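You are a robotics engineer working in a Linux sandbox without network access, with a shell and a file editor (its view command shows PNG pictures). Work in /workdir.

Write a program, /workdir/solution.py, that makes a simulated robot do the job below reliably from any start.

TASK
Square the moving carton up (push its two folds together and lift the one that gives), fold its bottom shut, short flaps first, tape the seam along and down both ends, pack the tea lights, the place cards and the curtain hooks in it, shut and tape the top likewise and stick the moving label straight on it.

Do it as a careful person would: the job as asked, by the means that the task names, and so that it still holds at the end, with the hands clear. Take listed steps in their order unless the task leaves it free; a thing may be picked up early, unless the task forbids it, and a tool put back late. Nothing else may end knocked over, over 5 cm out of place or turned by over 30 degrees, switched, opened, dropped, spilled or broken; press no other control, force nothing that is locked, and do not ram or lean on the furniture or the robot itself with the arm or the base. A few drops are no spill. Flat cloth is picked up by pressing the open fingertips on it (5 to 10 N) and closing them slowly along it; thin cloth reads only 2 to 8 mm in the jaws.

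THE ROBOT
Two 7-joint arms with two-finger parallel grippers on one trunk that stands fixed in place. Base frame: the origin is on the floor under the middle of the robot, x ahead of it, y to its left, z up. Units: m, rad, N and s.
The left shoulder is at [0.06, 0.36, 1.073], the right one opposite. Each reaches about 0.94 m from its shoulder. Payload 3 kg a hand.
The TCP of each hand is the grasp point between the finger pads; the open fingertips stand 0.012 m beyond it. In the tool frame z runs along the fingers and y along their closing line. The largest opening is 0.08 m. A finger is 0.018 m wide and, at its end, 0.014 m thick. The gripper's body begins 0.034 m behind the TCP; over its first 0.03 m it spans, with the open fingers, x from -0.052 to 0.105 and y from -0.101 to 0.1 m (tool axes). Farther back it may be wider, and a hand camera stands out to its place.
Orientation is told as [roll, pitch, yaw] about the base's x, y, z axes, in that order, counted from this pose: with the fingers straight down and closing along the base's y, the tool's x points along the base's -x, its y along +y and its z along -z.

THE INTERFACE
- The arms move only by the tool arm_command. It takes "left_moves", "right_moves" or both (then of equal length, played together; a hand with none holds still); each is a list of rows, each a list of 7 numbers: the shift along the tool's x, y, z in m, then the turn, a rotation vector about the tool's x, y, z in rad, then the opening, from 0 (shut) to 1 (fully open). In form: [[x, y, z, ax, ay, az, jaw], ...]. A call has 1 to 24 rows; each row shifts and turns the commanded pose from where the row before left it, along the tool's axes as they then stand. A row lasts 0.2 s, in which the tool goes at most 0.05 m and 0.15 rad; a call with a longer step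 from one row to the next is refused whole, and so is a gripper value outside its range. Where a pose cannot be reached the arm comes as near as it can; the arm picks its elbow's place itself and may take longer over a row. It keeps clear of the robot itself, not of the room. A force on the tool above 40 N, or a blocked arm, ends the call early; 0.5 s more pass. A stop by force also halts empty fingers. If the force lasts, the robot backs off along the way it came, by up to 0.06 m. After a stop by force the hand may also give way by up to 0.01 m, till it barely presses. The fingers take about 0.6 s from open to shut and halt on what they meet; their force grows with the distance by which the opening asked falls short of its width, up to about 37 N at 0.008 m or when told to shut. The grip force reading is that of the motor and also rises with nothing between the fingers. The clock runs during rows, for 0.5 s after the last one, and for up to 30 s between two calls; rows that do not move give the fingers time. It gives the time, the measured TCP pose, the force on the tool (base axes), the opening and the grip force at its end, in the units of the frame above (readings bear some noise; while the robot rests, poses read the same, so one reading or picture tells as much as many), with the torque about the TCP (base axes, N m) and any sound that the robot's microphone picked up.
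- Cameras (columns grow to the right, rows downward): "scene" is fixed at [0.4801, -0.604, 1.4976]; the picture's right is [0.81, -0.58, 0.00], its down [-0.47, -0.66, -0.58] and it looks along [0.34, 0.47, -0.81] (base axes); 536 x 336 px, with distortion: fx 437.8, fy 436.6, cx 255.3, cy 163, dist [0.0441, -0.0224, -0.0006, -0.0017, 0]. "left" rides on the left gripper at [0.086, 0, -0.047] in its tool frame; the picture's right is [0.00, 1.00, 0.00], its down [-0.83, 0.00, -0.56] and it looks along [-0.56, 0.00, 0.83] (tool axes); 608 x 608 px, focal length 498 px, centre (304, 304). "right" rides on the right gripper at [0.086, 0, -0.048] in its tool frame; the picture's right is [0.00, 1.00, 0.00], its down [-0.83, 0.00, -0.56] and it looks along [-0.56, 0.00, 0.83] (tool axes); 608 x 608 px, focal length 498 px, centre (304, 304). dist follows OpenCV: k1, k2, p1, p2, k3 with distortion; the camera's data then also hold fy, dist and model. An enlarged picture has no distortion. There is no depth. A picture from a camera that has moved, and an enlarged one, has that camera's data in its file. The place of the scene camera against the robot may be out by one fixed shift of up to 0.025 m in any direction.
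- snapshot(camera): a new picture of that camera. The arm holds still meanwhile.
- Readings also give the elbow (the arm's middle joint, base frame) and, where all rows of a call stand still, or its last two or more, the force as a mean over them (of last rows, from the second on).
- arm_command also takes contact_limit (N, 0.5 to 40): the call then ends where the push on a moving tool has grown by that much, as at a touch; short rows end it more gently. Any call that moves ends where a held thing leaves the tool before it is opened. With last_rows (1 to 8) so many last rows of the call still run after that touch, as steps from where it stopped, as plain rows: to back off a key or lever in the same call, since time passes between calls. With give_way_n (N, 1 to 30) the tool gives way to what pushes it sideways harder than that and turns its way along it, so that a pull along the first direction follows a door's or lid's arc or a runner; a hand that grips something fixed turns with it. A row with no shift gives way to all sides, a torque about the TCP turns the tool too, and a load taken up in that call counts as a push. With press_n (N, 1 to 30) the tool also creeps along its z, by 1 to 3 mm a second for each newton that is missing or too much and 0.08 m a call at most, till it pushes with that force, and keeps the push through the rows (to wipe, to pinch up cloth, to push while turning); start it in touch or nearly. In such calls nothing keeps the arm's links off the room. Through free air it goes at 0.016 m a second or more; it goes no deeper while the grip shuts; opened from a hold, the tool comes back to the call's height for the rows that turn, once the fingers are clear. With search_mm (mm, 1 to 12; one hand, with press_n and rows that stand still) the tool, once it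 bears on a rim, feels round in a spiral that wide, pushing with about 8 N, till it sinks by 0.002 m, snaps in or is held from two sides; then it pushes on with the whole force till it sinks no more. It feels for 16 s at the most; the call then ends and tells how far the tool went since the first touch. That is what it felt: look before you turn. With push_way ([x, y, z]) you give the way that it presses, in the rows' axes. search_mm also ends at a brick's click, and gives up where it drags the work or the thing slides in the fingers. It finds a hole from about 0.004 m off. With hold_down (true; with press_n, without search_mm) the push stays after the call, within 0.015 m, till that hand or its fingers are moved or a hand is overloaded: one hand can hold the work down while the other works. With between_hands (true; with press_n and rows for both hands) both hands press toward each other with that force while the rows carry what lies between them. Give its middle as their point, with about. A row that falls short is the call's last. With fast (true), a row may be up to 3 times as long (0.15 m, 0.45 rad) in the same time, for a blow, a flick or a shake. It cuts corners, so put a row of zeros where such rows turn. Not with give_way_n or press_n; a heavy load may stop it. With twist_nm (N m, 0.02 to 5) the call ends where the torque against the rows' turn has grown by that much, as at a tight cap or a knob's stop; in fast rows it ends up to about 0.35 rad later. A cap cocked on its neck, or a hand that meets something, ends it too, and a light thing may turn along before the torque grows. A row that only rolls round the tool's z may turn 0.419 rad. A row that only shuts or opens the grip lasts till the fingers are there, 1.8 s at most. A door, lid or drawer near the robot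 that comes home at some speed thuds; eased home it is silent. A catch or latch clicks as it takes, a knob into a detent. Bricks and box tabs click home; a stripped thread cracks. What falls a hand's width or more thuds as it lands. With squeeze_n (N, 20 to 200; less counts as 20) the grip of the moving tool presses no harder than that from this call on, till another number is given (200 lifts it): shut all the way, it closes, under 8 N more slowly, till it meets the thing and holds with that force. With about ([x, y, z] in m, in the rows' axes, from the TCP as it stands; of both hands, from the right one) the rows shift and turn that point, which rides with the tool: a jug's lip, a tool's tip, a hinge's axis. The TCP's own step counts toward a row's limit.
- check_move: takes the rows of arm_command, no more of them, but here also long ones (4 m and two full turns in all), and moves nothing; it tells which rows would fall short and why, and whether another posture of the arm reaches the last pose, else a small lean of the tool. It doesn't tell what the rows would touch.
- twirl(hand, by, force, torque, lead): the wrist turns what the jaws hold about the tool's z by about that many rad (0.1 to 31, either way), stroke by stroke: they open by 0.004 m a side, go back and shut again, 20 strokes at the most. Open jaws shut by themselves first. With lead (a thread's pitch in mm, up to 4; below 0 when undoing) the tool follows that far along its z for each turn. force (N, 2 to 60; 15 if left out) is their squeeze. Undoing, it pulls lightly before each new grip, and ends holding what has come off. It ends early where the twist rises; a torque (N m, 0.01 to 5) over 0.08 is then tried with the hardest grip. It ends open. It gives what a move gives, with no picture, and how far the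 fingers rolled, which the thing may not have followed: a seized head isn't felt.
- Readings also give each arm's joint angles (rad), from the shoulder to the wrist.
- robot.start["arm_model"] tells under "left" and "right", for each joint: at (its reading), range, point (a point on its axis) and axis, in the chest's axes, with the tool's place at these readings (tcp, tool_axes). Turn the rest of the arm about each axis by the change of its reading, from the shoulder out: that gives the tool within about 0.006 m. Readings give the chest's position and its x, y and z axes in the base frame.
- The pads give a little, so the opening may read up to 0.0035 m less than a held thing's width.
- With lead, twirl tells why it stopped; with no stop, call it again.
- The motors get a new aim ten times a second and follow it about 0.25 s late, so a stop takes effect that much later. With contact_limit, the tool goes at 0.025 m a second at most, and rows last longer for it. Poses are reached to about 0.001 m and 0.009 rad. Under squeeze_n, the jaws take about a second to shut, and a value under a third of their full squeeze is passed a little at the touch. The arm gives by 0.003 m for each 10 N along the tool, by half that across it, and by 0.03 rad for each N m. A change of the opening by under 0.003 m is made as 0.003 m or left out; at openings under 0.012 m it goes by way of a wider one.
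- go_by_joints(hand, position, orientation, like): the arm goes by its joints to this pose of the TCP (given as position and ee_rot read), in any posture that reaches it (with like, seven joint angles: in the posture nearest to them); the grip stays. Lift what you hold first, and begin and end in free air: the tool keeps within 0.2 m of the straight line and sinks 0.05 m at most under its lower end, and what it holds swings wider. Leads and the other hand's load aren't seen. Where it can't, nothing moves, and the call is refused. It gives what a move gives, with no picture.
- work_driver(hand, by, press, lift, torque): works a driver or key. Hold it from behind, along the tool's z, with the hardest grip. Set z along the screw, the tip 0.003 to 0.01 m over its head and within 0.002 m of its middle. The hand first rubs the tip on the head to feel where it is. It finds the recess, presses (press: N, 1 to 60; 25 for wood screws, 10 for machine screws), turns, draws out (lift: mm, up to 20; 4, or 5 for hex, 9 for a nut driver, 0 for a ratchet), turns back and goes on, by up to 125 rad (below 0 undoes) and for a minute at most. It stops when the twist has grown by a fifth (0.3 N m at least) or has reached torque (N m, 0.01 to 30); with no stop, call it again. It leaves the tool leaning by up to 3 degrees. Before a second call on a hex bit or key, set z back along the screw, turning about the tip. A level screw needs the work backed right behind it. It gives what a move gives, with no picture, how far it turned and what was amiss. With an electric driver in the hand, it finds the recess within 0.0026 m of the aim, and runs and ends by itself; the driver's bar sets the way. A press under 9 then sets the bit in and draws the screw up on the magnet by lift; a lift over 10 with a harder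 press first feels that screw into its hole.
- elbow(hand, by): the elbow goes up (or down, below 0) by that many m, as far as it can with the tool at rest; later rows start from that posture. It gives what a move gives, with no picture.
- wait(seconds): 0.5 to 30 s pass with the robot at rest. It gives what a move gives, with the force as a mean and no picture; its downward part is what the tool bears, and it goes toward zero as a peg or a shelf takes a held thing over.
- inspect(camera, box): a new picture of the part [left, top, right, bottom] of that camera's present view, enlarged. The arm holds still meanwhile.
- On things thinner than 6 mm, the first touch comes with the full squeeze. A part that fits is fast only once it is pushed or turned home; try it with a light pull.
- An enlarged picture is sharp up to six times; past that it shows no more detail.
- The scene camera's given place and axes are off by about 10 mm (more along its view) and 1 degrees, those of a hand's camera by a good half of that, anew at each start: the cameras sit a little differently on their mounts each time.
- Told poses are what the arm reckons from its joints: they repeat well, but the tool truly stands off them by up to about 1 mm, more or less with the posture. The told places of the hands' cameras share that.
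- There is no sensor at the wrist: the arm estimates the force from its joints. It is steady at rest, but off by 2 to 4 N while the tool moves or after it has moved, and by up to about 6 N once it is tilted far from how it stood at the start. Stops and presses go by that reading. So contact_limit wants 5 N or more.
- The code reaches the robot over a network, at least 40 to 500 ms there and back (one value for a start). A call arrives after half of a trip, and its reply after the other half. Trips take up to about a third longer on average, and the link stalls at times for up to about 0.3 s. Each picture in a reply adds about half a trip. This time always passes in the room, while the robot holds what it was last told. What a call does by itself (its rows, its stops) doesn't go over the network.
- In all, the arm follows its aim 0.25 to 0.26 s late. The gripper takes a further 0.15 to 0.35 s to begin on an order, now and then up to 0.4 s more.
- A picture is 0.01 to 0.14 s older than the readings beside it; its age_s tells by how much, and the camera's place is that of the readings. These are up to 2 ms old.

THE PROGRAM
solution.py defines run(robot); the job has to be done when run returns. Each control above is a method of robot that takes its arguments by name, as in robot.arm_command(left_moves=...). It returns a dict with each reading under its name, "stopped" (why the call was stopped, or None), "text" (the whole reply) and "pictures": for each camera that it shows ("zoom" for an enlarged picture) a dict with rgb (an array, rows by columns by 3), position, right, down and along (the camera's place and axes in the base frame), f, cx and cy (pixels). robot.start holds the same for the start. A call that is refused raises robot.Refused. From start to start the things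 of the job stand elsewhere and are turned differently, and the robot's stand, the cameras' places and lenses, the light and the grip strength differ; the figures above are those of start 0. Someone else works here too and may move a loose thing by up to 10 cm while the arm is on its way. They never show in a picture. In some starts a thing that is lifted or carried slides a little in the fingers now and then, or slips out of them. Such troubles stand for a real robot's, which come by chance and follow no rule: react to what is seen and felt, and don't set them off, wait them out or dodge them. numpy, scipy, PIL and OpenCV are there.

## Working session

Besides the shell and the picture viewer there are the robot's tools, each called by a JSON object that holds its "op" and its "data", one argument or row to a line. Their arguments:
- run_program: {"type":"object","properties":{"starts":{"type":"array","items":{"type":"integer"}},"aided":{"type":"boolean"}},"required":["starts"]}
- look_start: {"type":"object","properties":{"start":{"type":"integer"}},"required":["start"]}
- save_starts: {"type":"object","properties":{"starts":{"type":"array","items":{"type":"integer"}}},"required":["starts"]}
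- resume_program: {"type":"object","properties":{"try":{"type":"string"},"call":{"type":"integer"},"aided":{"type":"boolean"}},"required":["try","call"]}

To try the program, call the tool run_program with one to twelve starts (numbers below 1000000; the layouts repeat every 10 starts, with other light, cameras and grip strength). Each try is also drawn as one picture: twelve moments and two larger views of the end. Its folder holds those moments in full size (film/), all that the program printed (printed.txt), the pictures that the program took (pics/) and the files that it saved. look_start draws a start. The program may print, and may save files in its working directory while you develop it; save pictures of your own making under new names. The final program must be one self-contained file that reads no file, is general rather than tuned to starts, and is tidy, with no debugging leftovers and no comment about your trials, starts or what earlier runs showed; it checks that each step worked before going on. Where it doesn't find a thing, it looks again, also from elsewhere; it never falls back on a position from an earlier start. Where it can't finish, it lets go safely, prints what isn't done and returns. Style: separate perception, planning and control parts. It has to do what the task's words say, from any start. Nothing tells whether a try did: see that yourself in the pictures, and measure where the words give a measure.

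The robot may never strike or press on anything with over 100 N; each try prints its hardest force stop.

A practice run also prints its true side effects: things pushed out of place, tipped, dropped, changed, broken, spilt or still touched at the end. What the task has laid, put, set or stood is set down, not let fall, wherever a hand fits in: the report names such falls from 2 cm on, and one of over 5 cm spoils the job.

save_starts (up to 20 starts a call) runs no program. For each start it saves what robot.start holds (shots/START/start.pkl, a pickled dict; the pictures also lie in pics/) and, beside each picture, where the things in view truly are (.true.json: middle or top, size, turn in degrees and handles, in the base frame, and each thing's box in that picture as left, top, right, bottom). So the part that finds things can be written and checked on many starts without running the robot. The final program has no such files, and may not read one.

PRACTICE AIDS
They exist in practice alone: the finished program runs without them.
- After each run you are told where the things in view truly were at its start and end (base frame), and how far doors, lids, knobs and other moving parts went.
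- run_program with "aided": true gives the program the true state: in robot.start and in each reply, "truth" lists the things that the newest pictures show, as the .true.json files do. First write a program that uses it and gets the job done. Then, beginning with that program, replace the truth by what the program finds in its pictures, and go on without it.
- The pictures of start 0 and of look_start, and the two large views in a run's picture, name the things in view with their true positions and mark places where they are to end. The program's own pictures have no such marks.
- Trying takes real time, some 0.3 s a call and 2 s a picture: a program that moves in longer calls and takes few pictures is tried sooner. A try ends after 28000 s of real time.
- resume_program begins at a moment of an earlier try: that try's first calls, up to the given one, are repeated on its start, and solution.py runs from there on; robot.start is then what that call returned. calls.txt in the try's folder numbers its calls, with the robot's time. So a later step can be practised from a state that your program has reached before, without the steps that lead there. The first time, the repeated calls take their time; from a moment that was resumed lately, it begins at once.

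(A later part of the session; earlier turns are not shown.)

```bash
cd /workdir; cat dev/src/2_planning.py
```

```text
# ---------------------------------------------------------------------------
# Planning
# ---------------------------------------------------------------------------

GUN_GRIP = shift(-0.039, -0.190) @ pointing(-Z, -Y)
OVERFOLD, ROLLING_HEIGHT = 135, 0.245
TABLE_BOX = box_from(np.eye(4), (0, 2), (-1, 1), (0, TABLE))


def down(camera_side):
    """The tool with its fingertips at the origin, pointing down."""
    return pointing(-Z, camera_side) @ shift(z=-TIP)


def fingertips(face, x, y, height, lean=0.0, camera_side=Y):
    """The fingertips at a point over a face, the wrist leaning toward the face's +y."""
    return face @ shift(x, y, height) @ rx(-lean) @ down(camera_side)


def raised(pose, height):
    return shift(z=height) @ pose


def viewpoint(target, azimuth, pitch, distance):
    """The tool pose from which the hand's camera looks at a target."""
    camera = frame(target) @ rz(azimuth) @ ry(pitch) @ shift(-distance) @ ry(90) @ rz(90)
    return camera @ inv(CAMERA)


def reach_margin(hand, pose):
    """By how much the arm could stretch further at a pose."""
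    wrist = apply(pose, (0, 0, -0.21)) - SHOULDER[hand]
    along = wrist @ pose[:3, 2]
    return 0.719 - np.hypot(along, norm(wrist - along * pose[:3, 2]) - 0.088)


def wrist_can_turn(hand, pose):
    """Whether the last joint allows the camera on this side of a hand that points down."""
    back = SHOULDER[hand] - place(pose)
    return -195 < (heading(pose) - np.degrees(np.arctan2(back[1], back[0])) + 225) % 360 - 225 < 108


def skin(boxes, step=0.012):
    """Points on the surfaces of boxes."""
    points = []
    for box in boxes:
        half = np.array(box.size) / 2
        grid = np.stack(np.meshgrid(*(span(-h, h, step) for h in half)), axis=-1).reshape(-1, 3)
        points.append(apply(box.pose, grid[(np.abs(grid) > half - 1e-6).any(axis=1)]))
    return np.vstack(points)


def clearance(points, obstacles):
    middle = points.mean(axis=0)
    radius = norm(points - middle, axis=1).max()
    near = [box for box in obstacles if box.distance(middle) < radius + 0.05]
    return min([0.05] + [box.distance(points).min() for box in near])


def best_of(candidates, cost, margins):
    """The candidate whose cost plus shortfall of margins is least; margins come cheapest first."""
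    best, least = None, np.inf
    for candidate in sorted(candidates, key=cost):
        total = cost(candidate)
        if total >= least:
            break
        for margin in margins(candidate):
            total += 1000 * min(margin, 0) ** 2 - min(margin, 0)
            if total >= least:
                break
        else:
            best, least = candidate, total
    return best


# -- squaring up

def fold_grip(middle, length, rise, left_lean, right_lean, roll=0.0):
    """Both hands, each with an edge of its fingertips on one of the carton's two folds."""
    half = np.array([0, cos(rise), -sin(rise)]) * length / 2
    return {'left': middle @ ry(roll) @ frame(half) @ rx(-left_lean) @ down(Y) @ shift(FINGER),
            'right': middle @ frame(-half) @ ry(0.69 * roll) @ rx(right_lean) @ down(Y) @ shift(-FINGER)}


def flat_grip(flat, width, lift=0.0, height=0.0):
    """The hands at the folds of the flat carton, the right one lifted."""
    left, right = 0.0036 + height, 0.0092 + height + lift
    rise = np.degrees(np.arctan2(right - left, width))
    return fold_grip(flat @ shift(z=(left + right) / 2), np.hypot(width, right - left), rise, 9, 12)


def diagonal(corner):
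    """The distance between the two folds at this angle between the walls."""
    return np.hypot(LENGTH + WIDTH * cos(corner), WIDTH * sin(corner))


def opening_path(flat, spot):
    """From the half-opened carton: lift it and push the folds on, well past square, since it springs back."""
    path = []
    for share, height, corner, rise, left_lean, right_lean in (
            (0.0, 0.049, 48, 15, 9, 12), (0.0, 0.079, 51, 14, 9, 20), (0.2, 0.149, 54, 10, 20, 30),
            (0.6, 0.199, 59, 5, 40, 45), (1.0, 0.219, 66, 0, 60, 60), (1.0, 0.229, 85, 0, 88, 88),
            (1.0, ROLLING_HEIGHT, OVERFOLD, 0, 88, 88)):
        middle = between(flat, spot, share)
        middle[2, 3] = TABLE + height
        path.append(fold_grip(middle, diagonal(corner), rise, left_lean, right_lean))
    return path


def level_grip(spot, height, length, roll=90):
    """Both hands level at the folds; at a roll of 90 degrees the carton stands on its flaps."""
    return fold_grip(spot @ shift(z=height), length, 0, 88, 88, roll)


def plan_flat_place(flat, scene):
    """Where near its present place the flat carton can be opened."""
    obstacles, hand = scene.obstacles(), skin(hand_boxes(np.eye(4), 0.048))
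    sheet = skin([box_from(np.eye(4), (-0.131, 0.131), (-FLAT_WIDTH / 2, FLAT_WIDTH / 2), (0.004, 0.004))])

    def moved(change):
        return shift(*change[:2]) @ flat @ rz(change[2])

    def margins(change):
        grips = [flat_grip(moved(change), width) for width in (FLAT_WIDTH + 0.011, 0.347)]
        yield moved(change)[0, 3] - scene.table_edge - 0.05
        yield from (reach_margin(side, grips[1][side]) - 0.012 for side in HANDS)
        yield clearance(apply(moved(change), sheet), obstacles) - 0.006
        yield from (clearance(apply(grip[side], hand), obstacles) - 0.003 for grip in grips for side in HANDS)

    def cost(change):
        size = np.hypot(*change[:2]) + 0.002 * abs(change[2])
        return 0.05 * size + 0.003 * (size > 1e-6)

    changes = itertools.product(span(-0.16, 0.06, 0.01), span(-0.1, 0.1, 0.01), span(-25, 25, 5))
    return moved(best_of(changes, cost, margins))


def plan_standing_spot(work, scene):
    """Where the carton is set down with both hands level at its folds."""
    obstacles, hand = scene.obstacles(), skin(hand_boxes(np.eye(4), 0.048))
    footprint = skin([box_from(np.eye(4), (-0.185, 0.185), (-0.085, 0.085), (0.004, 0.004)),
                      box_from(np.eye(4), (-0.15, 0.15), (-0.14, 0.14), (0.004, 0.004))], 0.02)

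    def spot(change):
        return shift(*change[:2]) @ frame(place(work)) @ rz(change[2])

    def margins(change):
        grips = [level_grip(spot(change), STANDING, length) for length in (diagonal(OVERFOLD), diagonal(90) + 0.012)]
        yield spot(change)[0, 3] - scene.table_edge - 0.07
        yield from (reach_margin(side, grip[side]) - 0.015 for side in HANDS for grip in grips)
        yield clearance(apply(spot(change), footprint), obstacles) - 0.01
        yield from (clearance(apply(grip[side], hand), obstacles) - 0.015 for side in HANDS for grip in grips)

    changes = itertools.product(span(-0.04, 0.04, 0.02), span(-0.14, 0.1, 0.01), span(-10, 20, 5))
    return spot(best_of(changes, lambda c: 0.02 * np.hypot(*c[:2]) + 1e-4 * abs(c[2]), margins))


# -- flaps

def crease_path(carton, flap):
    """Shut fingertips that ride on a short flap's free edge and fold it in; they also pin the carton."""
    hinge = carton.wall(flap)[0] @ shift(z=SHORT_HINGE)
    axes = frame(axes=carton.pose[:3, :3]) @ rx(25) @ down(Y)

    def at(angle, radius=FLAP - 0.002):
        return frame(apply(hinge, (0, radius * sin(angle), radius * cos(angle) + 0.002 * sin(angle) + 0.006))) @ axes

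    arc = [at(angle) for angle in span(carton.upper[flap], 100, 5)]
    above = raised(arc[0], carton.face[2, 3] + 0.15 - arc[0][2, 3])
    return [above, raised(arc[0], 0.009)], arc


def short_flap_hold(face, height=-0.001):
    """The open right hand on the free edges of both short flaps."""
    return fingertips(face, 0, -0.004, height, -27)


def long_flap_push(face, hand, angle):
    """A nearly level hand on the outside of the long flap on its side."""
    radius = np.interp(angle, (0, 45, 60, 75), (0.074, 0.055, 0.052, 0.048))
    across = WIDTH / 2 + 0.001 - radius * sin(angle) + 0.002 * cos(angle)
    height = 0.002 + radius * cos(angle) + 0.010 * sin(angle)
    return fingertips(face, 0, SIDE[hand] * across, height, SIDE[hand] * np.interp(angle, (60, 88), (80, 70)))


def long_flap_press(face, angle, off=0.0):
    """The left hand's fingertips flat on the outside of the left long flap."""
    lean = max(90 - angle, 15)
    off += PLY / 2 + FINGER * sin(lean + angle - 90)
    return fingertips(face, 0, WIDTH / 2 - 0.062 * sin(angle) + off * cos(angle),
                      LONG_HINGE - FACE + 0.062 * cos(angle) + off * sin(angle), lean)


def beside_long_flap(face, hand):
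    """The way of a hand from above to the outside of its long flap."""
    upright = long_flap_push(face, hand, 0)
    return [shift(0, SIDE[hand] * 0.05, 0.12) @ upright, shift(y=SIDE[hand] * 0.05) @ upright]


def long_flap_hold(face, angle, extra=0.0):
    """The left hand and its jaw across the seam at the near end, a finger on each long flap."""
    pose = face @ shift(-0.075, 0, 0.008 + 0.067 * cos(angle) + extra) @ ry(-25) @ down(-X)
    return pose, min(1.0, (WIDTH + 0.002 - 0.134 * sin(angle)) / OPENING)


def side_hold(face, height):
    """The left hand on the left long flap, beside the path of the tape gun."""
    return fingertips(face, -0.02, 0.06, height + 0.003, 20)


def splay_grip(face, across, height):
    return {hand: fingertips(face, 0, SIDE[hand] * across, height, SIDE[hand] * 20, SIDE[hand] * Y)
            for hand in HANDS}


# -- taping

def gun_at(face, x, height, slant):
    """The gun over the seam, its roller at (x, height), the handle slanting up toward the robot."""
    return face @ shift(x, 0, height) @ ry(slant) @ frame(axes=np.column_stack([-Z, X, -Y]))


END = (LENGTH + PLY) / 2 + ROLLER_RADIUS
TOP = CLOSED - FACE + ROLLER_RADIUS
UPRIGHT, LOW = 87.5, 25.5

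# Stations of the roller (x, height, slant). They lie inside the carton by what the arm and the
# grip give, which is more across the handle than along it.
TAPE_START = END - 0.012, -0.05, UPRIGHT
TAPE_OVER_FAR_END = (END - 0.012, TOP - 0.013, UPRIGHT), (END - 0.019, TOP - 0.005, UPRIGHT), (0.045, TOP - 0.005, UPRIGHT)
TAPE_ALONG = (0.02, TOP - 0.006, 80), (-0.02, TOP - 0.008, 60), (-0.07, TOP - 0.011, 35), (-0.105, TOP - 0.010, LOW)
TAPE_DOWN_NEAR_END = (-END, TOP - 0.009, LOW), (-END, -0.008, LOW), (0.008 - END, -0.014, LOW), (0.008 - END, -0.066, LOW)


# -- turning over

def rolled(ground, roll, clear=0.0):
    """The carton rolled away from the robot over a place; at roll 0 its open flaps are down."""
    height = (LENGTH + PLY) / 2 * sin(roll) + max(STANDING * cos(roll), -CLOSED * cos(roll))
    return ground @ shift(z=height + clear) @ ry(roll)


def wall_grip(ground, roll, clear, gap, second=False):
    """Both hands level against the long walls, for the first or the second quarter turn."""
    spot = apply(rolled(ground, roll, clear), (-0.05, 0, -0.036 if second else 0.022))
    spin = roll - (180 if second else 45)
    lean = 13 * cos(spin)
    across = (WIDTH + PLY) / 2 + gap + FINGER * abs(sin(lean))
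    return {hand: frame(spot, ground[:3, :3]) @ ry(spin) @ shift(y=side * across) @ rx(side * lean)
            @ pointing(-side * Y, Z) @ shift(z=-TIP) for hand, side in SIDE.items()}


# -- packing and labelling

PACK_LEAN, PACK_DEPTH = 15, 0.014


def in_carton(face, x, height, tilt=0.0, y=0.0):
    """The right hand inside the carton, the fingertips this far over its floor."""
    return face @ shift(x, y, height - FACE - SHORT_HINGE + PLY / 2) @ ry(tilt) @ rx(PACK_LEAN) @ down(Y)


def stow_path(carton, name, under):
    """The way of a held pack into the carton: the tea lights to the near end, the others onto the middle."""
    rest = PACK_SIZES[name][2] - PACK_DEPTH
    if name == 'tea lights':
        stations = [(0, 0.093, 0), (-0.02, 0.063, 15), (-0.045, 0.048, 32), (-0.047, rest + 0.008, 32)]
    else:
        stations = [(0.002, 0.1, 0), (0.002, under + rest, 0)]
    hand, walls = skin(hand_boxes(np.eye(4), 0.06)), carton.boxes()[:8]
    y = max(span(-0.02, 0.01, 0.002),
            key=lambda y: min(0.008, clearance(apply(in_carton(carton.face, *stations[-1], y), hand), walls[2:4] + walls[6:]))
            - 0.01 * abs(y))
    return [in_carton(carton.face, *station, y) for station in [(0, 0.22, 0), *stations]]


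def pack_grasp(pack, turn, lean, tilt=0.0, offset=0.0):
    """A grasp across a pack's width, the wrist leaning away from the camera."""
    top = pack.pose @ rz(turn) @ shift(offset, 0, pack.size[2] / 2 - PACK_DEPTH)
    return top @ rx(tilt) @ ry(-lean) @ down(X)


def plan_grasp(hand, pack, obstacles, leans, tilts=(0,)):
    """The plainest grasp of a pack that the arm reaches and that touches nothing else, or None."""
    points = skin(hand_boxes(np.eye(4), pack.size[1] + 0.02))

    def margins(choice):
        pose = pack_grasp(pack, *choice)
        yield 0 if wrist_can_turn(hand, pose) else -1
        yield min(reach_margin(hand, pose), reach_margin(hand, raised(pose, 0.18))) - 0.015
        yield clearance(apply(pose, points), obstacles + [TABLE_BOX]) - 0.006

    choices = itertools.product((0, 180), leans, tilts, (0, -0.012, 0.012))
    choice = best_of(choices, lambda c: 2e-5 * abs(c[1]) + 1e-4 * abs(c[2]) + 0.03 * abs(c[3]), margins)
    return pack_grasp(pack, *choice) if min(margins(choice)) > -0.005 else None


def plan_relay(pack, grasp, board, obstacles):
    """A free place on the board where the left hand can put a pack for the right one."""
    held = inv(pack.pose) @ grasp
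    points = skin(hand_boxes(np.eye(4), pack.size[1] + 0.02))

    def placed(spot):
        pose = board.pose @ shift(spot[0], spot[1], (BOARD_SIZE[2] + pack.size[2]) / 2) @ rz(spot[2])
        return Box(pose, pack.size)

    def margins(spot):
        box = placed(spot)
        grasps = {'left': box.pose @ held, 'right': pack_grasp(box, 90 - spot[2], PACK_LEAN)}
        yield 0 if wrist_can_turn('left', grasps['left']) else -1
        yield from (reach_margin(hand, pose) - 0.025 for hand, pose in grasps.items())
        yield clearance(skin([box]), obstacles) - 0.02
        yield from (clearance(apply(pose, points), obstacles) - 0.015 for pose in grasps.values())

    spots = itertools.product(span(-0.135, -0.075, 0.015), span(-0.075, 0.03, 0.015), (90, -90))
    return placed(best_of(spots, lambda spot: 0.01 * (spot[0] + spot[1] + 1), margins))


def label_grip(surface, x, height):
    """The left hand at the near end of a label, one finger over it and one under it."""
    return surface @ shift(x, 0, height) @ ry(-40) @ down(Y)


def label_dab(surface, x, height):
    """The right hand's fingertips across a label."""
    return surface @ shift(x, 0, height + 0.003) @ ry(20) @ down(X)


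def plan_work_place(scene):
    """The place on the table where both arms can do every step on the carton."""
    obstacles, hand = scene.obstacles(), skin(hand_boxes(np.eye(4), 0.04))
    body = skin([box_from(np.eye(4), (-0.13, 0.13), (-0.085, 0.085), (0.0, 0.05))], 0.02)
    bottom, top = (shift(z=height + FACE) for height in (STANDING, CLOSED))
    grips = [wall_grip(np.eye(4), roll, 0, 0.012, second) for roll, second in
             ((0, False), (90, False), (90, True), (135, True), (180, True))]
    poses = {'left': [long_flap_hold(top, 90)[0], side_hold(top, 0), long_flap_press(top, 90), splay_grip(top, 0.055, 0.06)['left'],
                      label_grip(top @ shift(y=0.04), 0.006, 0.09), *(grip['left'] for grip in grips)],
             'right': [gun_at(top, END + 0.012, -0.05, UPRIGHT) @ GUN_GRIP, in_carton(top, -0.047, 0.037, 32),
                       gun_at(bottom, END + 0.012, 0.04, UPRIGHT) @ GUN_GRIP]}

    def ground(spot):
        return shift(*spot[:2], TABLE) @ rz(spot[2])

    def margins(spot):
        yield spot[0] - 0.085 - scene.table_edge
        reaches = [reach_margin(side, ground(spot) @ pose) for side in HANDS for pose in poses[side]]
        yield from (min(reach - 0.018, 0.25 * (reach - 0.045)) for reach in reaches)
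        yield 2 * (clearance(apply(ground(spot), body), obstacles) - 0.045)
        for grip in grips[2:]:
            yield from (2 * (clearance(apply(ground(spot) @ grip[side], hand), obstacles) - 0.01) for side in HANDS)

    spots = itertools.product(span(0.62, 0.74, 0.01), span(-0.4, -0.1, 0.01), span(-15, 10, 2.5))
    return ground(best_of(spots, lambda spot: 0.01 * np.hypot(spot[0] - 0.67, spot[1] + 0.22) + 2e-5 * abs(spot[2]),
                          margins))
```

```bash
cd /workdir; cat dev/src/3_control.py dev/src/4_job.py
```

```text
# ---------------------------------------------------------------------------
# Control
# ---------------------------------------------------------------------------

class Trouble(Exception):
    """A step did not go as planned."""


class Arms:
    """Moves the hands along waypoints and tells when they do not get there."""

    ZERO_AXES = np.diag([-1.0, 1.0, -1.0])
    ROWS_PER_CALL = 24

    def __init__(self, robot):
        self.robot = robot
        self.reply = robot.start
        self.posture = {hand: list(robot.start[hand + '_joint angles']) for hand in HANDS}
        self.aim = {hand: self.pose(hand) for hand in HANDS}
        self.jaw = {hand: min(1.0, self.gap(hand) / OPENING) for hand in HANDS}
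        self.heard = ''

    def pose(self, hand):
        turn = Rotation.from_euler('xyz', self.reply[hand + '_ee_rot']).as_matrix()
        return frame(self.reply[hand + '_position'], turn @ self.ZERO_AXES)

    def gap(self, hand):
        return self.reply[hand + '_finger_gap']

    def force(self, hand):
        return np.array(self.reply[hand + '_force'], float)

    def take(self, reply):
        self.reply = reply
        self.heard += ' '.join(line for line in reply['text'].splitlines() if 'heard' in line)
        return reply

    def listen(self):
        """The sounds since the last call of this method."""
        heard, self.heard = self.heard, ''
        return heard

    def _rows(self, paths, speed, turn_speed):
        """Rows that lead each hand through its waypoints, the hands keeping in step."""
        rows = {hand: [] for hand in paths}
        for index in range(max(map(len, paths.values()))):
            legs = {}
            for hand, path in paths.items():
                goal = path[min(index, len(path) - 1)]
                goal, jaw = goal if isinstance(goal, tuple) else (goal, self.jaw[hand])
                legs[hand] = self.aim[hand], goal, self.jaw[hand], jaw
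                self.aim[hand], self.jaw[hand] = goal, jaw
            count = max(1, *(int(np.ceil(max(np.divide(apart(*leg[:2]), (speed, turn_speed)))))
                             for leg in legs.values()))
            for hand, (start, goal, first_jaw, jaw) in legs.items():
                step = (place(goal) - place(start)) / count
                turn = turn_between(start, goal) / count
                for row in range(count):
                    axes = between(start, goal, row / count)[:3, :3]
                    opening = first_jaw + (jaw - first_jaw) * (row + 1) / count
                    rows[hand].append([*(step @ axes), *turn, np.clip(opening, 0, 1)])
        return rows

    def move(self, left=None, right=None, speed=0.045, turn_speed=8.0, hold=0, jaws=None, **options):
        """Follow waypoints, each a pose or (pose, jaw); the speeds are per row.

        With a contact_limit it returns whether a touch ended the move. Any other
        stop, and a hand that falls short, raise Trouble.
        """
        paths = {hand: path if isinstance(path, list) else [path]
                 for hand, path in zip(HANDS, (left, right)) if path is not None}
        for hand, jaw in (jaws or {}).items():
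            self.jaw[hand] = jaw
            paths.setdefault(hand, [self.aim[hand]])
        rows = self._rows(paths, speed, turn_speed)
        for hand in rows:
            rows[hand] = np.array(rows[hand] + [[0] * 6 + [self.jaw[hand]]] * hold, float)
        count = len(next(iter(rows.values())))
        for part in np.array_split(np.arange(count), -(-count // self.ROWS_PER_CALL)):
            moves = {hand + '_moves': rows[hand][part].tolist() for hand in rows}
            stopped = self.take(self.robot.arm_command(**moves, **options))['stopped']
            if stopped:
                self._settle(rows)
                if 'contact_limit' in options and 'contact' in stopped:
                    return True
                raise Trouble(f'the arm stopped: {stopped}')
        if 'press_n' in options:
            self._settle(rows)
        for hand in rows:
            distance, angle = apart(self.pose(hand), self.aim[hand])
            load = norm(self.force(hand))
            if distance > 0.005 + 0.0008 * load or angle > 3 + 0.4 * load:
                self._settle([hand])
                raise Trouble(f'the {hand} hand fell short by {distance:.3f} m and {angle:.0f} degrees')
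        return False

    def together(self, grips, **options):
        """Move both hands through waypoints that give a pose for each."""
        self.move(*([grip[hand] for grip in grips] for hand in HANDS), **options)

    def _settle(self, hands):
        for hand in hands:
            self.aim[hand] = self.pose(hand)

    def grip(self, hand, jaw):
        """Open or shut the fingers and tell the gap that they come to."""
        self.move(jaws={hand: jaw}, hold=3)
        return self.gap(hand)

    def swing(self, hand, pose):
        """Go to a pose in free air by the joints, in the arm's usual posture."""
        angles = Rotation.from_matrix(pose[:3, :3] @ self.ZERO_AXES).as_euler('xyz')
        try:
            self.take(self.robot.go_by_joints(hand=hand, position=place(pose).tolist(),
                                              orientation=angles.tolist(), like=self.posture[hand]))
        except self.robot.Refused as refusal:
            raise Trouble(f'the {hand} arm cannot get there: {refusal}') from refusal
        if self.reply['stopped']:
            self._settle([hand])
            raise Trouble(f'the arm stopped: {self.reply["stopped"]}')
        self.aim[hand] = pose

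    def wait(self, seconds):
        self.take(self.robot.wait(seconds=seconds))

    def picture(self, hand):
        return self.robot.snapshot(camera=hand)['pictures'][hand]


# ---------------------------------------------------------------------------
# The job
# ---------------------------------------------------------------------------

SURVEY = [{'left': ((0.76, 0.10, 0.76), 0, 58, 0.52), 'right': ((0.76, -0.42, 0.76), -35, 55, 0.48)},
          {'left': ((0.76, 0.12, 0.76), 40, 55, 0.45), 'right': ((0.78, -0.34, 0.76), 0, 56, 0.55)},
          {'left': ((0.74, 0.02, 0.76), -50, 70, 0.46), 'right': ((0.74, -0.25, 0.76), 50, 70, 0.48)},
          {'left': ((0.86, -0.05, 0.80), -20, 45, 0.52), 'right': ((0.86, -0.28, 0.80), 20, 45, 0.52)},
          {'left': ((0.78, -0.05, 0.76), -55, 44, 0.55), 'right': ((0.78, -0.25, 0.76), 55, 44, 0.55)}]
SETTING_TIME = 20  # s: a fold that is held springs back less


class Job:
    def __init__(self, robot):
        self.arms = Arms(robot)
        self.mount = {hand: np.eye(4) for hand in HANDS}
        self.scene = self.flat = self.carton = self.work = None
        self.packed = []

    def steps(self):
        return [('look round', self.survey),
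                ('square the carton up', self.square_up),
                ('turn the carton to the working place', self.turn_to_work),
                ('fold the bottom shut', self.fold_flaps),
                ('tape the bottom', self.tape),
                ('turn the carton over', self.turn_over),
                ('spread the long flaps', self.splay),
                ('pack the three packs', self.pack),
                ('fold the top shut', self.fold_flaps),
                ('tape the top', self.tape),
                ('stick the label on', self.label)]

    # -- looking

    def look(self, *hands):
        state = {hand: (self.arms.pose(hand), self.arms.gap(hand)) for hand in HANDS}
        return [View(self.arms.picture(hand), hand, state, self.mount[hand]) for hand in hands or HANDS]

    def lookout(self, hand, height=0.14):
        """Where a hand waits, with the working place in view."""
        return viewpoint(place(self.work) + height * Z, -55 * SIDE[hand], 47, 0.5)

    def park(self, *hands):
        for hand in hands or HANDS:
            self.arms.swing(hand, self.lookout(hand))

    def see_carton(self, *hands, guess=None):
        self.carton = find_carton(self.look(*hands), guess or self.carton)
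        return self.carton

    def survey(self):
        views = []
        for spots in SURVEY:
            self.arms.together([{hand: viewpoint(*spots[hand]) for hand in HANDS}], hold=1)
            views += self.look()
        self.mount, _ = calibrate(views)
        for view in views:
            view.remount(self.mount[view.hand])
        self.scene, self.flat = find_scene(views), find_flat(views, None)
        self.work = plan_work_place(self.scene)

    # -- squaring up

    def see_flat(self):
        self.arms.together([{hand: viewpoint(place(self.flat), -50 * SIDE[hand], 52, 0.52) for hand in HANDS}],
                           jaws=dict.fromkeys(HANDS, 1.0), hold=1)
        self.flat = find_flat(self.look(), self.flat)

    def drag_flat(self, goal):
        press = shift(z=0.014) @ down(-X)
        self.arms.move(right=[raised(self.flat @ press, 0.15), raised(self.flat @ press, 0.02)])
        self.arms.move(right=self.flat @ press, speed=0.005, hold=6, press_n=8)
        held = inv(self.flat) @ self.arms.aim['right']
        self.arms.move(right=goal @ held, speed=0.008, turn_speed=2.5, press_n=8)
        self.arms.move(right=raised(self.arms.aim['right'], 0.15))
        self.flat = goal

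    def square_up(self):
        arms = self.arms
        self.see_flat()
        goal = plan_flat_place(self.flat, self.scene)
        for _ in range(3):
            distance, angle = apart(self.flat, goal)
            if distance < 0.005 and angle < 2:
                break
            self.drag_flat(goal)
            self.see_flat()
        flat, wide = self.flat, FLAT_WIDTH + 0.011
        arms.together([flat_grip(flat, wide + 0.01, height=0.14), flat_grip(flat, wide, height=0.016)],
                      jaws={'left': 0.6, 'right': 0.0})
        arms.together([flat_grip(flat, wide)], speed=0.008)
        arms.together([flat_grip(flat, 0.347)], speed=0.003)
        arms.together([flat_grip(flat, 0.347, lift=0.085)], speed=0.003)
        spot = plan_standing_spot(self.work, self.scene)
        path = opening_path(flat, spot)
        arms.together(path[:6], speed=0.012, turn_speed=4.5)
        arms.together(path[6:], speed=0.008)
        firm = diagonal(OVERFOLD) - 0.009
        arms.together([level_grip(spot, ROLLING_HEIGHT, firm, 0)], speed=0.003, hold=2)
        arms.together([level_grip(spot, ROLLING_HEIGHT, firm, roll) for roll in span(10, 90, 10)], turn_speed=5)
        arms.together([level_grip(spot, STANDING + 0.003, firm)], speed=0.012, hold=2)
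        arms.together([level_grip(spot, STANDING + 0.001, diagonal(90) + 0.012)], speed=0.008, hold=2)
        arms.together([level_grip(spot, STANDING + 0.2, diagonal(90) + 0.04)])
        self.park()
        self.see_carton(guess=Carton(spot @ shift(z=STANDING) @ rz(54)))

    def turn_to_work(self):
        arms = self.arms
        for _ in range(3):
            carton, goal = self.carton, self.work @ shift(z=STANDING)
            distance, angle = apart(carton.pose, goal)
            if distance < 0.01 and angle < 3:
                return
            grip = carton.flap_box(RIGHT).pose @ shift(z=0.015) @ down(-X)
            arms.move(right=[raised(grip, 0.09), grip], jaws={'right': 0.5})
            arms.grip('right', 0.0)
            held = inv(carton.pose) @ grip
            arms.move(right=[between(carton.pose, goal, share) @ held for share in span(0, 1, 0.15)],
                      speed=0.015, turn_speed=4.5, hold=2)
            arms.grip('right', 0.5)
            arms.move(right=raised(arms.aim['right'], 0.1))
            self.park('right')
            self.see_carton(guess=replace(carton, pose=goal))
        raise Trouble('the carton does not stay at the working place')

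    # -- flaps

    def crease(self, flap):
        approach, arc = crease_path(self.carton, flap)
        self.arms.move(right=approach, jaws={'right': 0.0})
        self.arms.move(right=arc, speed=0.008)
        self.arms.wait(SETTING_TIME)
        self.arms.move(right=raised(arc[-1], 0.15), speed=0.025)
        self.park('right')
        self.see_carton(guess=self.carton.folded({flap: 59}))

    def tuck_short_flaps(self):
        """Hold the short flaps down and catch them under the left long flap."""
        arms, face = self.arms, self.carton.face
        arms.move(right=[short_flap_hold(face, 0.15), short_flap_hold(face, 0.06)], jaws={'right': 1.0})
        arms.move(right=short_flap_hold(face), speed=0.008, hold=2)
        face = self.see_carton('left', guess=self.carton.folded({NEAR: 90, FAR: 90})).face
        approach = beside_long_flap(face, 'left')
        arms.move(left=approach, jaws={'left': 0.0})
        arms.move(left=[long_flap_push(face, 'left', angle) for angle in span(self.carton.upper[LEFT] - 10, 75, 5)], speed=0.008)
        arms.wait(SETTING_TIME)
        arms.move(left=[long_flap_push(face, 'left', 45), long_flap_push(face, 'left', 20), *approach[::-1]], speed=0.02)
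        arms.move(right=[fingertips(face, 0, -0.015, 0.03, -27), fingertips(face, 0, -0.025, 0.15, -27)], speed=0.02)
        self.park()
        self.see_carton(guess=self.carton.folded({NEAR: 86, FAR: 86, LEFT: 38}))

    def fold_long_flaps(self):
        """Press the left long flap flat, which holds the carton, and push the right one over."""
        arms, face = self.arms, self.carton.face
        press = [long_flap_press(face, angle) for angle in span(self.carton.upper[LEFT], 90, 5)]
        above = [raised(long_flap_press(face, self.carton.upper[LEFT], 0.03), 0.08),
                 long_flap_press(face, self.carton.upper[LEFT], 0.015)]
        arms.move(left=above, jaws={'left': 0.6})
        arms.move(left=press + [long_flap_press(face, 90, -0.0025)], speed=0.006, hold=2)
        approach = beside_long_flap(face, 'right')
        arms.move(right=approach, jaws={'right': 0.0})
        arms.move(right=[long_flap_push(face, 'right', angle) for angle in span(self.carton.upper[RIGHT] - 10, 88, 5)], speed=0.008)
        arms.wait(SETTING_TIME)
        arms.move(right=[long_flap_push(face, 'right', angle) for angle in (60, 45, 25)] + approach[::-1], speed=0.02)
        arms.move(left=press[::-2] + above[::-1], speed=0.015)
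        self.park()
        self.see_carton(guess=self.carton.folded({LEFT: 50, RIGHT: 50}))

    def fold_flaps(self):
        for flap in (FAR, NEAR):
            self.crease(flap)
        self.tuck_short_flaps()
        self.fold_long_flaps()

    # -- taping

    def take_gun(self):
        arms = self.arms
        grip = self.scene.gun @ GUN_GRIP
        arms.move(right=viewpoint(apply(self.scene.gun, (-0.05, -0.13, 0)), heading(self.scene.gun) + 90, 58, 0.36),
                  jaws={'right': 0.8}, hold=1)
        self.scene.gun = find_gun(self.look('right'), self.scene.gun)
        grip = self.scene.gun @ GUN_GRIP
        arms.move(right=[raised(grip, 0.15), raised(grip, 0.05)])
        arms.move(right=grip, speed=0.02)
        arms.grip('right', 0.0)
        arms.move(right=raised(grip, 0.02), speed=0.005)
        arms.move(right=raised(grip, 0.2), speed=0.025)

    def put_gun_back(self, held):
        arms = self.arms
        home = self.scene.gun @ held
        arms.move(right=[raised(home, 0.26), raised(home, 0.025)], speed=0.03, turn_speed=6)
        arms.move(right=raised(home, -0.002), speed=0.005, hold=2)
        arms.grip('right', 0.7)
        arms.move(right=raised(home, 0.22))

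    def tape(self):
        arms = self.arms
        self.take_gun()
        held, face = GUN_GRIP, self.carton.face

        def gun(x, height, slant):
            return gun_at(face, x, height, slant) @ held

        arms.move(right=[shift(y=-0.15) @ gun(0.08, 0.12, 40), gun(END + 0.012, 0.08, 75),
                         gun(END + 0.012, 0.04, UPRIGHT)], speed=0.03, turn_speed=6, hold=1)
        views = self.look('left')
        held = inv(find_gun(views, arms.pose('right') @ inv(held), carried=True)) @ arms.pose('right')
        self.carton = find_carton(views, self.carton)
        face = self.carton.face
        first = min(self.carton.upper[LEFT], self.carton.upper[RIGHT], 42)
        arms.move(left=[shift(y=0.08) @ long_flap_hold(face, first, 0.07)[0], long_flap_hold(face, first, 0.05),
                        long_flap_hold(face, first, 0.012)])
        arms.move(left=[long_flap_hold(face, angle) for angle in span(first, 90, 8)] + [long_flap_hold(face, 90, -0.008)],
                  speed=0.005, hold=2)
        arms.move(right=[gun(END + 0.012, 0.04, UPRIGHT), gun(END + 0.01, -0.05, UPRIGHT)], speed=0.02)
        arms.move(right=gun(*TAPE_START), speed=0.003, hold=3)
        arms.move(right=[gun(*station) for station in TAPE_OVER_FAR_END], speed=0.004, hold=2)
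        arms.move(left=[long_flap_hold(face, 90, 0.05), shift(y=0.1) @ long_flap_hold(face, 90, 0.12)[0]], speed=0.03)
        self.park('left')
        face = self.see_carton('left', guess=self.carton.folded(dict.fromkeys(FLAPS, 90))).face
        arms.move(left=[shift(y=0.08) @ side_hold(face, 0.1), side_hold(face, 0.02)], jaws={'left': 1.0})
        arms.move(left=side_hold(face, -0.004), speed=0.005, hold=2)
        for station in TAPE_ALONG + TAPE_DOWN_NEAR_END:
            arms.move(right=gun(*station), speed=0.005, hold=2)
        arms.listen()
        x, height, _ = TAPE_DOWN_NEAR_END[-1]
        for slant in (36, 40, 44, 48, 52, 56, 60):
            arms.move(right=gun(x, height, slant), speed=0.005, hold=2)
            if 'snap' in arms.listen():
                break
        arms.move(right=[gun(-END - 0.015, height, 45), gun(-END - 0.025, height + 0.01, 40), gun(-END - 0.025, 0.05, 40)], speed=0.012)
        arms.move(left=[side_hold(face, 0.03), shift(y=0.08) @ side_hold(face, 0.1)])
        self.park('left')
        arms.move(right=shift(y=-0.2) @ gun(0.0, 0.06, 40), speed=0.03)
        self.put_gun_back(held)
        self.park('right')
        self.see_carton()

    # -- turning over

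    def turn_over(self):
        arms, work = self.arms, self.work
        ground = self.carton.pose @ shift(z=-STANDING)
        arms.together([wall_grip(ground, 0, 0.1, 0.04), wall_grip(ground, 0, 0, 0.03), wall_grip(ground, 0, 0, 0.008)],
                      jaws=dict.fromkeys(HANDS, 0.5))
        arms.together([wall_grip(ground, 0, 0, -0.006)], speed=0.005, hold=2)
        arms.together([wall_grip(ground, 0, 0.012, -0.006), wall_grip(work, 0, 0.012, -0.006)], speed=0.01)
        arms.together([wall_grip(work, roll, 0.012, -0.006) for roll in span(10, 90, 10)] + [wall_grip(work, 90, 0, -0.006)],
                      speed=0.01, turn_speed=6, hold=2)
        arms.together([wall_grip(work, 90, 0, 0.012)], speed=0.01)
        arms.together([wall_grip(work, 90, 0, 0.012, True)])
        arms.together([wall_grip(work, 90, 0, -0.006, True)], speed=0.005, hold=2)
        arms.together([wall_grip(work, roll, 0.012, -0.006, True) for roll in span(90, 180, 10)], speed=0.01, turn_speed=6)
        arms.together([wall_grip(work, 180, 0, -0.006, True)], speed=0.005, hold=2)
        arms.together([wall_grip(work, 180, 0, 0.02, True)], speed=0.01)
        arms.together([wall_grip(work, 180, 0.18, 0.04, True)])
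        self.park()
        self.see_carton(guess=Carton(work @ shift(z=CLOSED), self.carton.corner, lower=(90,) * 4))

    # -- packing

    def splay(self):
        arms, face = self.arms, self.carton.face
        arms.together([splay_grip(face, 0.1, 0.16), splay_grip(face, 0.055, 0.11), splay_grip(face, 0.055, 0.06)],
                      jaws=dict.fromkeys(HANDS, 0.0))
        arms.together([splay_grip(face, *spot) for spot in ((0.08, 0.06), (0.10, 0.056), (0.115, 0.048), (0.128, 0.036))],
                      speed=0.01, hold=2)
        arms.together([splay_grip(face, 0.10, 0.06), splay_grip(face, 0.10, 0.16)], speed=0.02)
        self.park()
        self.see_carton(guess=self.carton.folded({LEFT: -28, RIGHT: -28}))

    def grasp_for(self, hand, name):
        obstacles = self.scene.obstacles(without=name) + self.carton.boxes()
        if hand == 'right':
            return plan_grasp(hand, self.scene.packs[name], obstacles, (PACK_LEAN,))
        return plan_grasp(hand, self.scene.packs[name], obstacles, (0, 15, -15, 25, -25), (0, 8, -8))

    def pick(self, hand, name):
        arms = self.arms
        grasp = self.grasp_for(hand, name)
        jaw = (PACK_SIZES[name][1] + 0.02) / OPENING
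        arms.swing(hand, raised(grasp, 0.22))
        arms.move(**{hand: raised(grasp, 0.085)}, jaws={hand: 1.0}, hold=1)
        self.scene.packs[name] = find_pack(self.look(hand), name, self.scene.packs[name])
        grasp = self.grasp_for(hand, name)
        arms.move(**{hand: [(raised(grasp, 0.04), jaw), grasp]}, speed=0.015)
        arms.grip(hand, 0.0)
        return grasp

    def relay(self, name):
        arms = self.arms
        grasp = self.pick('left', name)
        pack = self.scene.packs[name]
        obstacles = self.scene.obstacles(without=name)[1:] + self.carton.boxes()
        goal = plan_relay(pack, grasp, self.scene.board, obstacles)
        there = goal.pose @ inv(pack.pose) @ grasp
        arms.move(left=[raised(grasp, 0.015), raised(there, 0.015)], speed=0.015, turn_speed=6)
        arms.move(left=there, speed=0.005, hold=1)
        arms.grip('left', (pack.size[1] + 0.02) / OPENING)
        arms.move(left=raised(there, 0.2))
        self.scene.packs[name] = goal

    def pack(self):
        arms = self.arms
        for name in PACK_SIZES:
            if self.grasp_for('right', name) is None:
                self.relay(name)
            arms.swing('left', shift(0.45, 0.5, 1.15) @ down(-X))
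            grasp = self.pick('right', name)
            under = PACK_SIZES['place cards'][2] - 0.002 if 'place cards' in self.packed else 0
            path = stow_path(self.carton, name, under)
            above = grasp.copy()
            above[2, 3] = path[0][2, 3]
            arms.move(right=[above, path[0]], speed=0.03, turn_speed=6)
            arms.move(right=path[1:], speed=0.01, turn_speed=4.5, hold=1)
            arms.grip('right', (PACK_SIZES[name][1] + 0.009) / OPENING)
            arms.move(right=[path[-1] @ shift(z=-0.018), *path[-3::-1]], speed=0.015, turn_speed=6)
            del self.scene.packs[name]
            self.packed.append(name)
            self.park()
            self.see_carton()

    # -- labelling

    def label(self):
        arms = self.arms
        arms.move(left=viewpoint(place(self.scene.label), -20, 52, 0.3), jaws={'left': 1.0}, hold=1)
        self.scene.label = find_label(self.look('left'), self.scene.label)
        end = self.scene.label @ shift(-LABEL_SIZE[0] / 2)
        arms.move(left=[label_grip(end, -0.025, 0.1), label_grip(end, -0.025, 0)], jaws={'left': 0.35})
        arms.move(left=label_grip(end, 0.011, 0), speed=0.01)
        arms.move(left=(label_grip(end, 0.011, 0.006), 0.0), speed=0.002, hold=3)
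        arms.move(left=label_grip(end, 0.011 + 0.072, 0.12), speed=0.005)
        surface = self.carton.face @ shift(0, 0.04, CLOSED - FACE)
        arms.move(left=[label_grip(end, 0.0, 0.2), label_grip(surface, 0.006, 0.14), label_grip(surface, 0.006, 0.095)],
                  speed=0.025, hold=2)
        self.look('right')
        arms.move(left=[label_grip(surface, *spot) for spot in ((0.006, 0.085), (-0.02, 0.064), (-0.033, 0.032), (-0.038, 0.02))],
                  speed=0.005, hold=2)
        self.look('right')
        arms.move(right=[fingertips(surface, 0.03, -0.2, 0.16, 0, -Y), fingertips(surface, 0.09, -0.16, 0.1, 0, X),
                         label_dab(surface, 0.07, 0.06), label_dab(surface, 0.03, 0.01)], jaws={'right': 0.4}, speed=0.03)
        arms.move(right=label_dab(surface, 0.03, -0.004), speed=0.004, hold=2)
        arms.move(left=[(label_grip(surface, -0.037, 0.026), 0.1), (label_grip(surface, -0.036, 0.03), 0.2)], speed=0.005, hold=3)
        arms.move(left=label_grip(surface, -0.065, 0.03), speed=0.003)
        arms.move(left=[label_grip(surface, -0.09, 0.06), shift(y=0.1) @ label_grip(surface, -0.09, 0.14)], speed=0.03)
        self.park('left')
        for x in (0.045, 0.015, -0.015, -0.045):
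            arms.move(right=[raised(arms.aim['right'], 0.012), label_dab(surface, x, 0.008)], speed=0.015)
            arms.move(right=label_dab(surface, x, -0.004), speed=0.004, hold=1)
        arms.move(right=[raised(arms.aim['right'], 0.1), fingertips(surface, 0.03, -0.2, 0.2, 0, -Y)])
        self.park('right')
        self.look()
```

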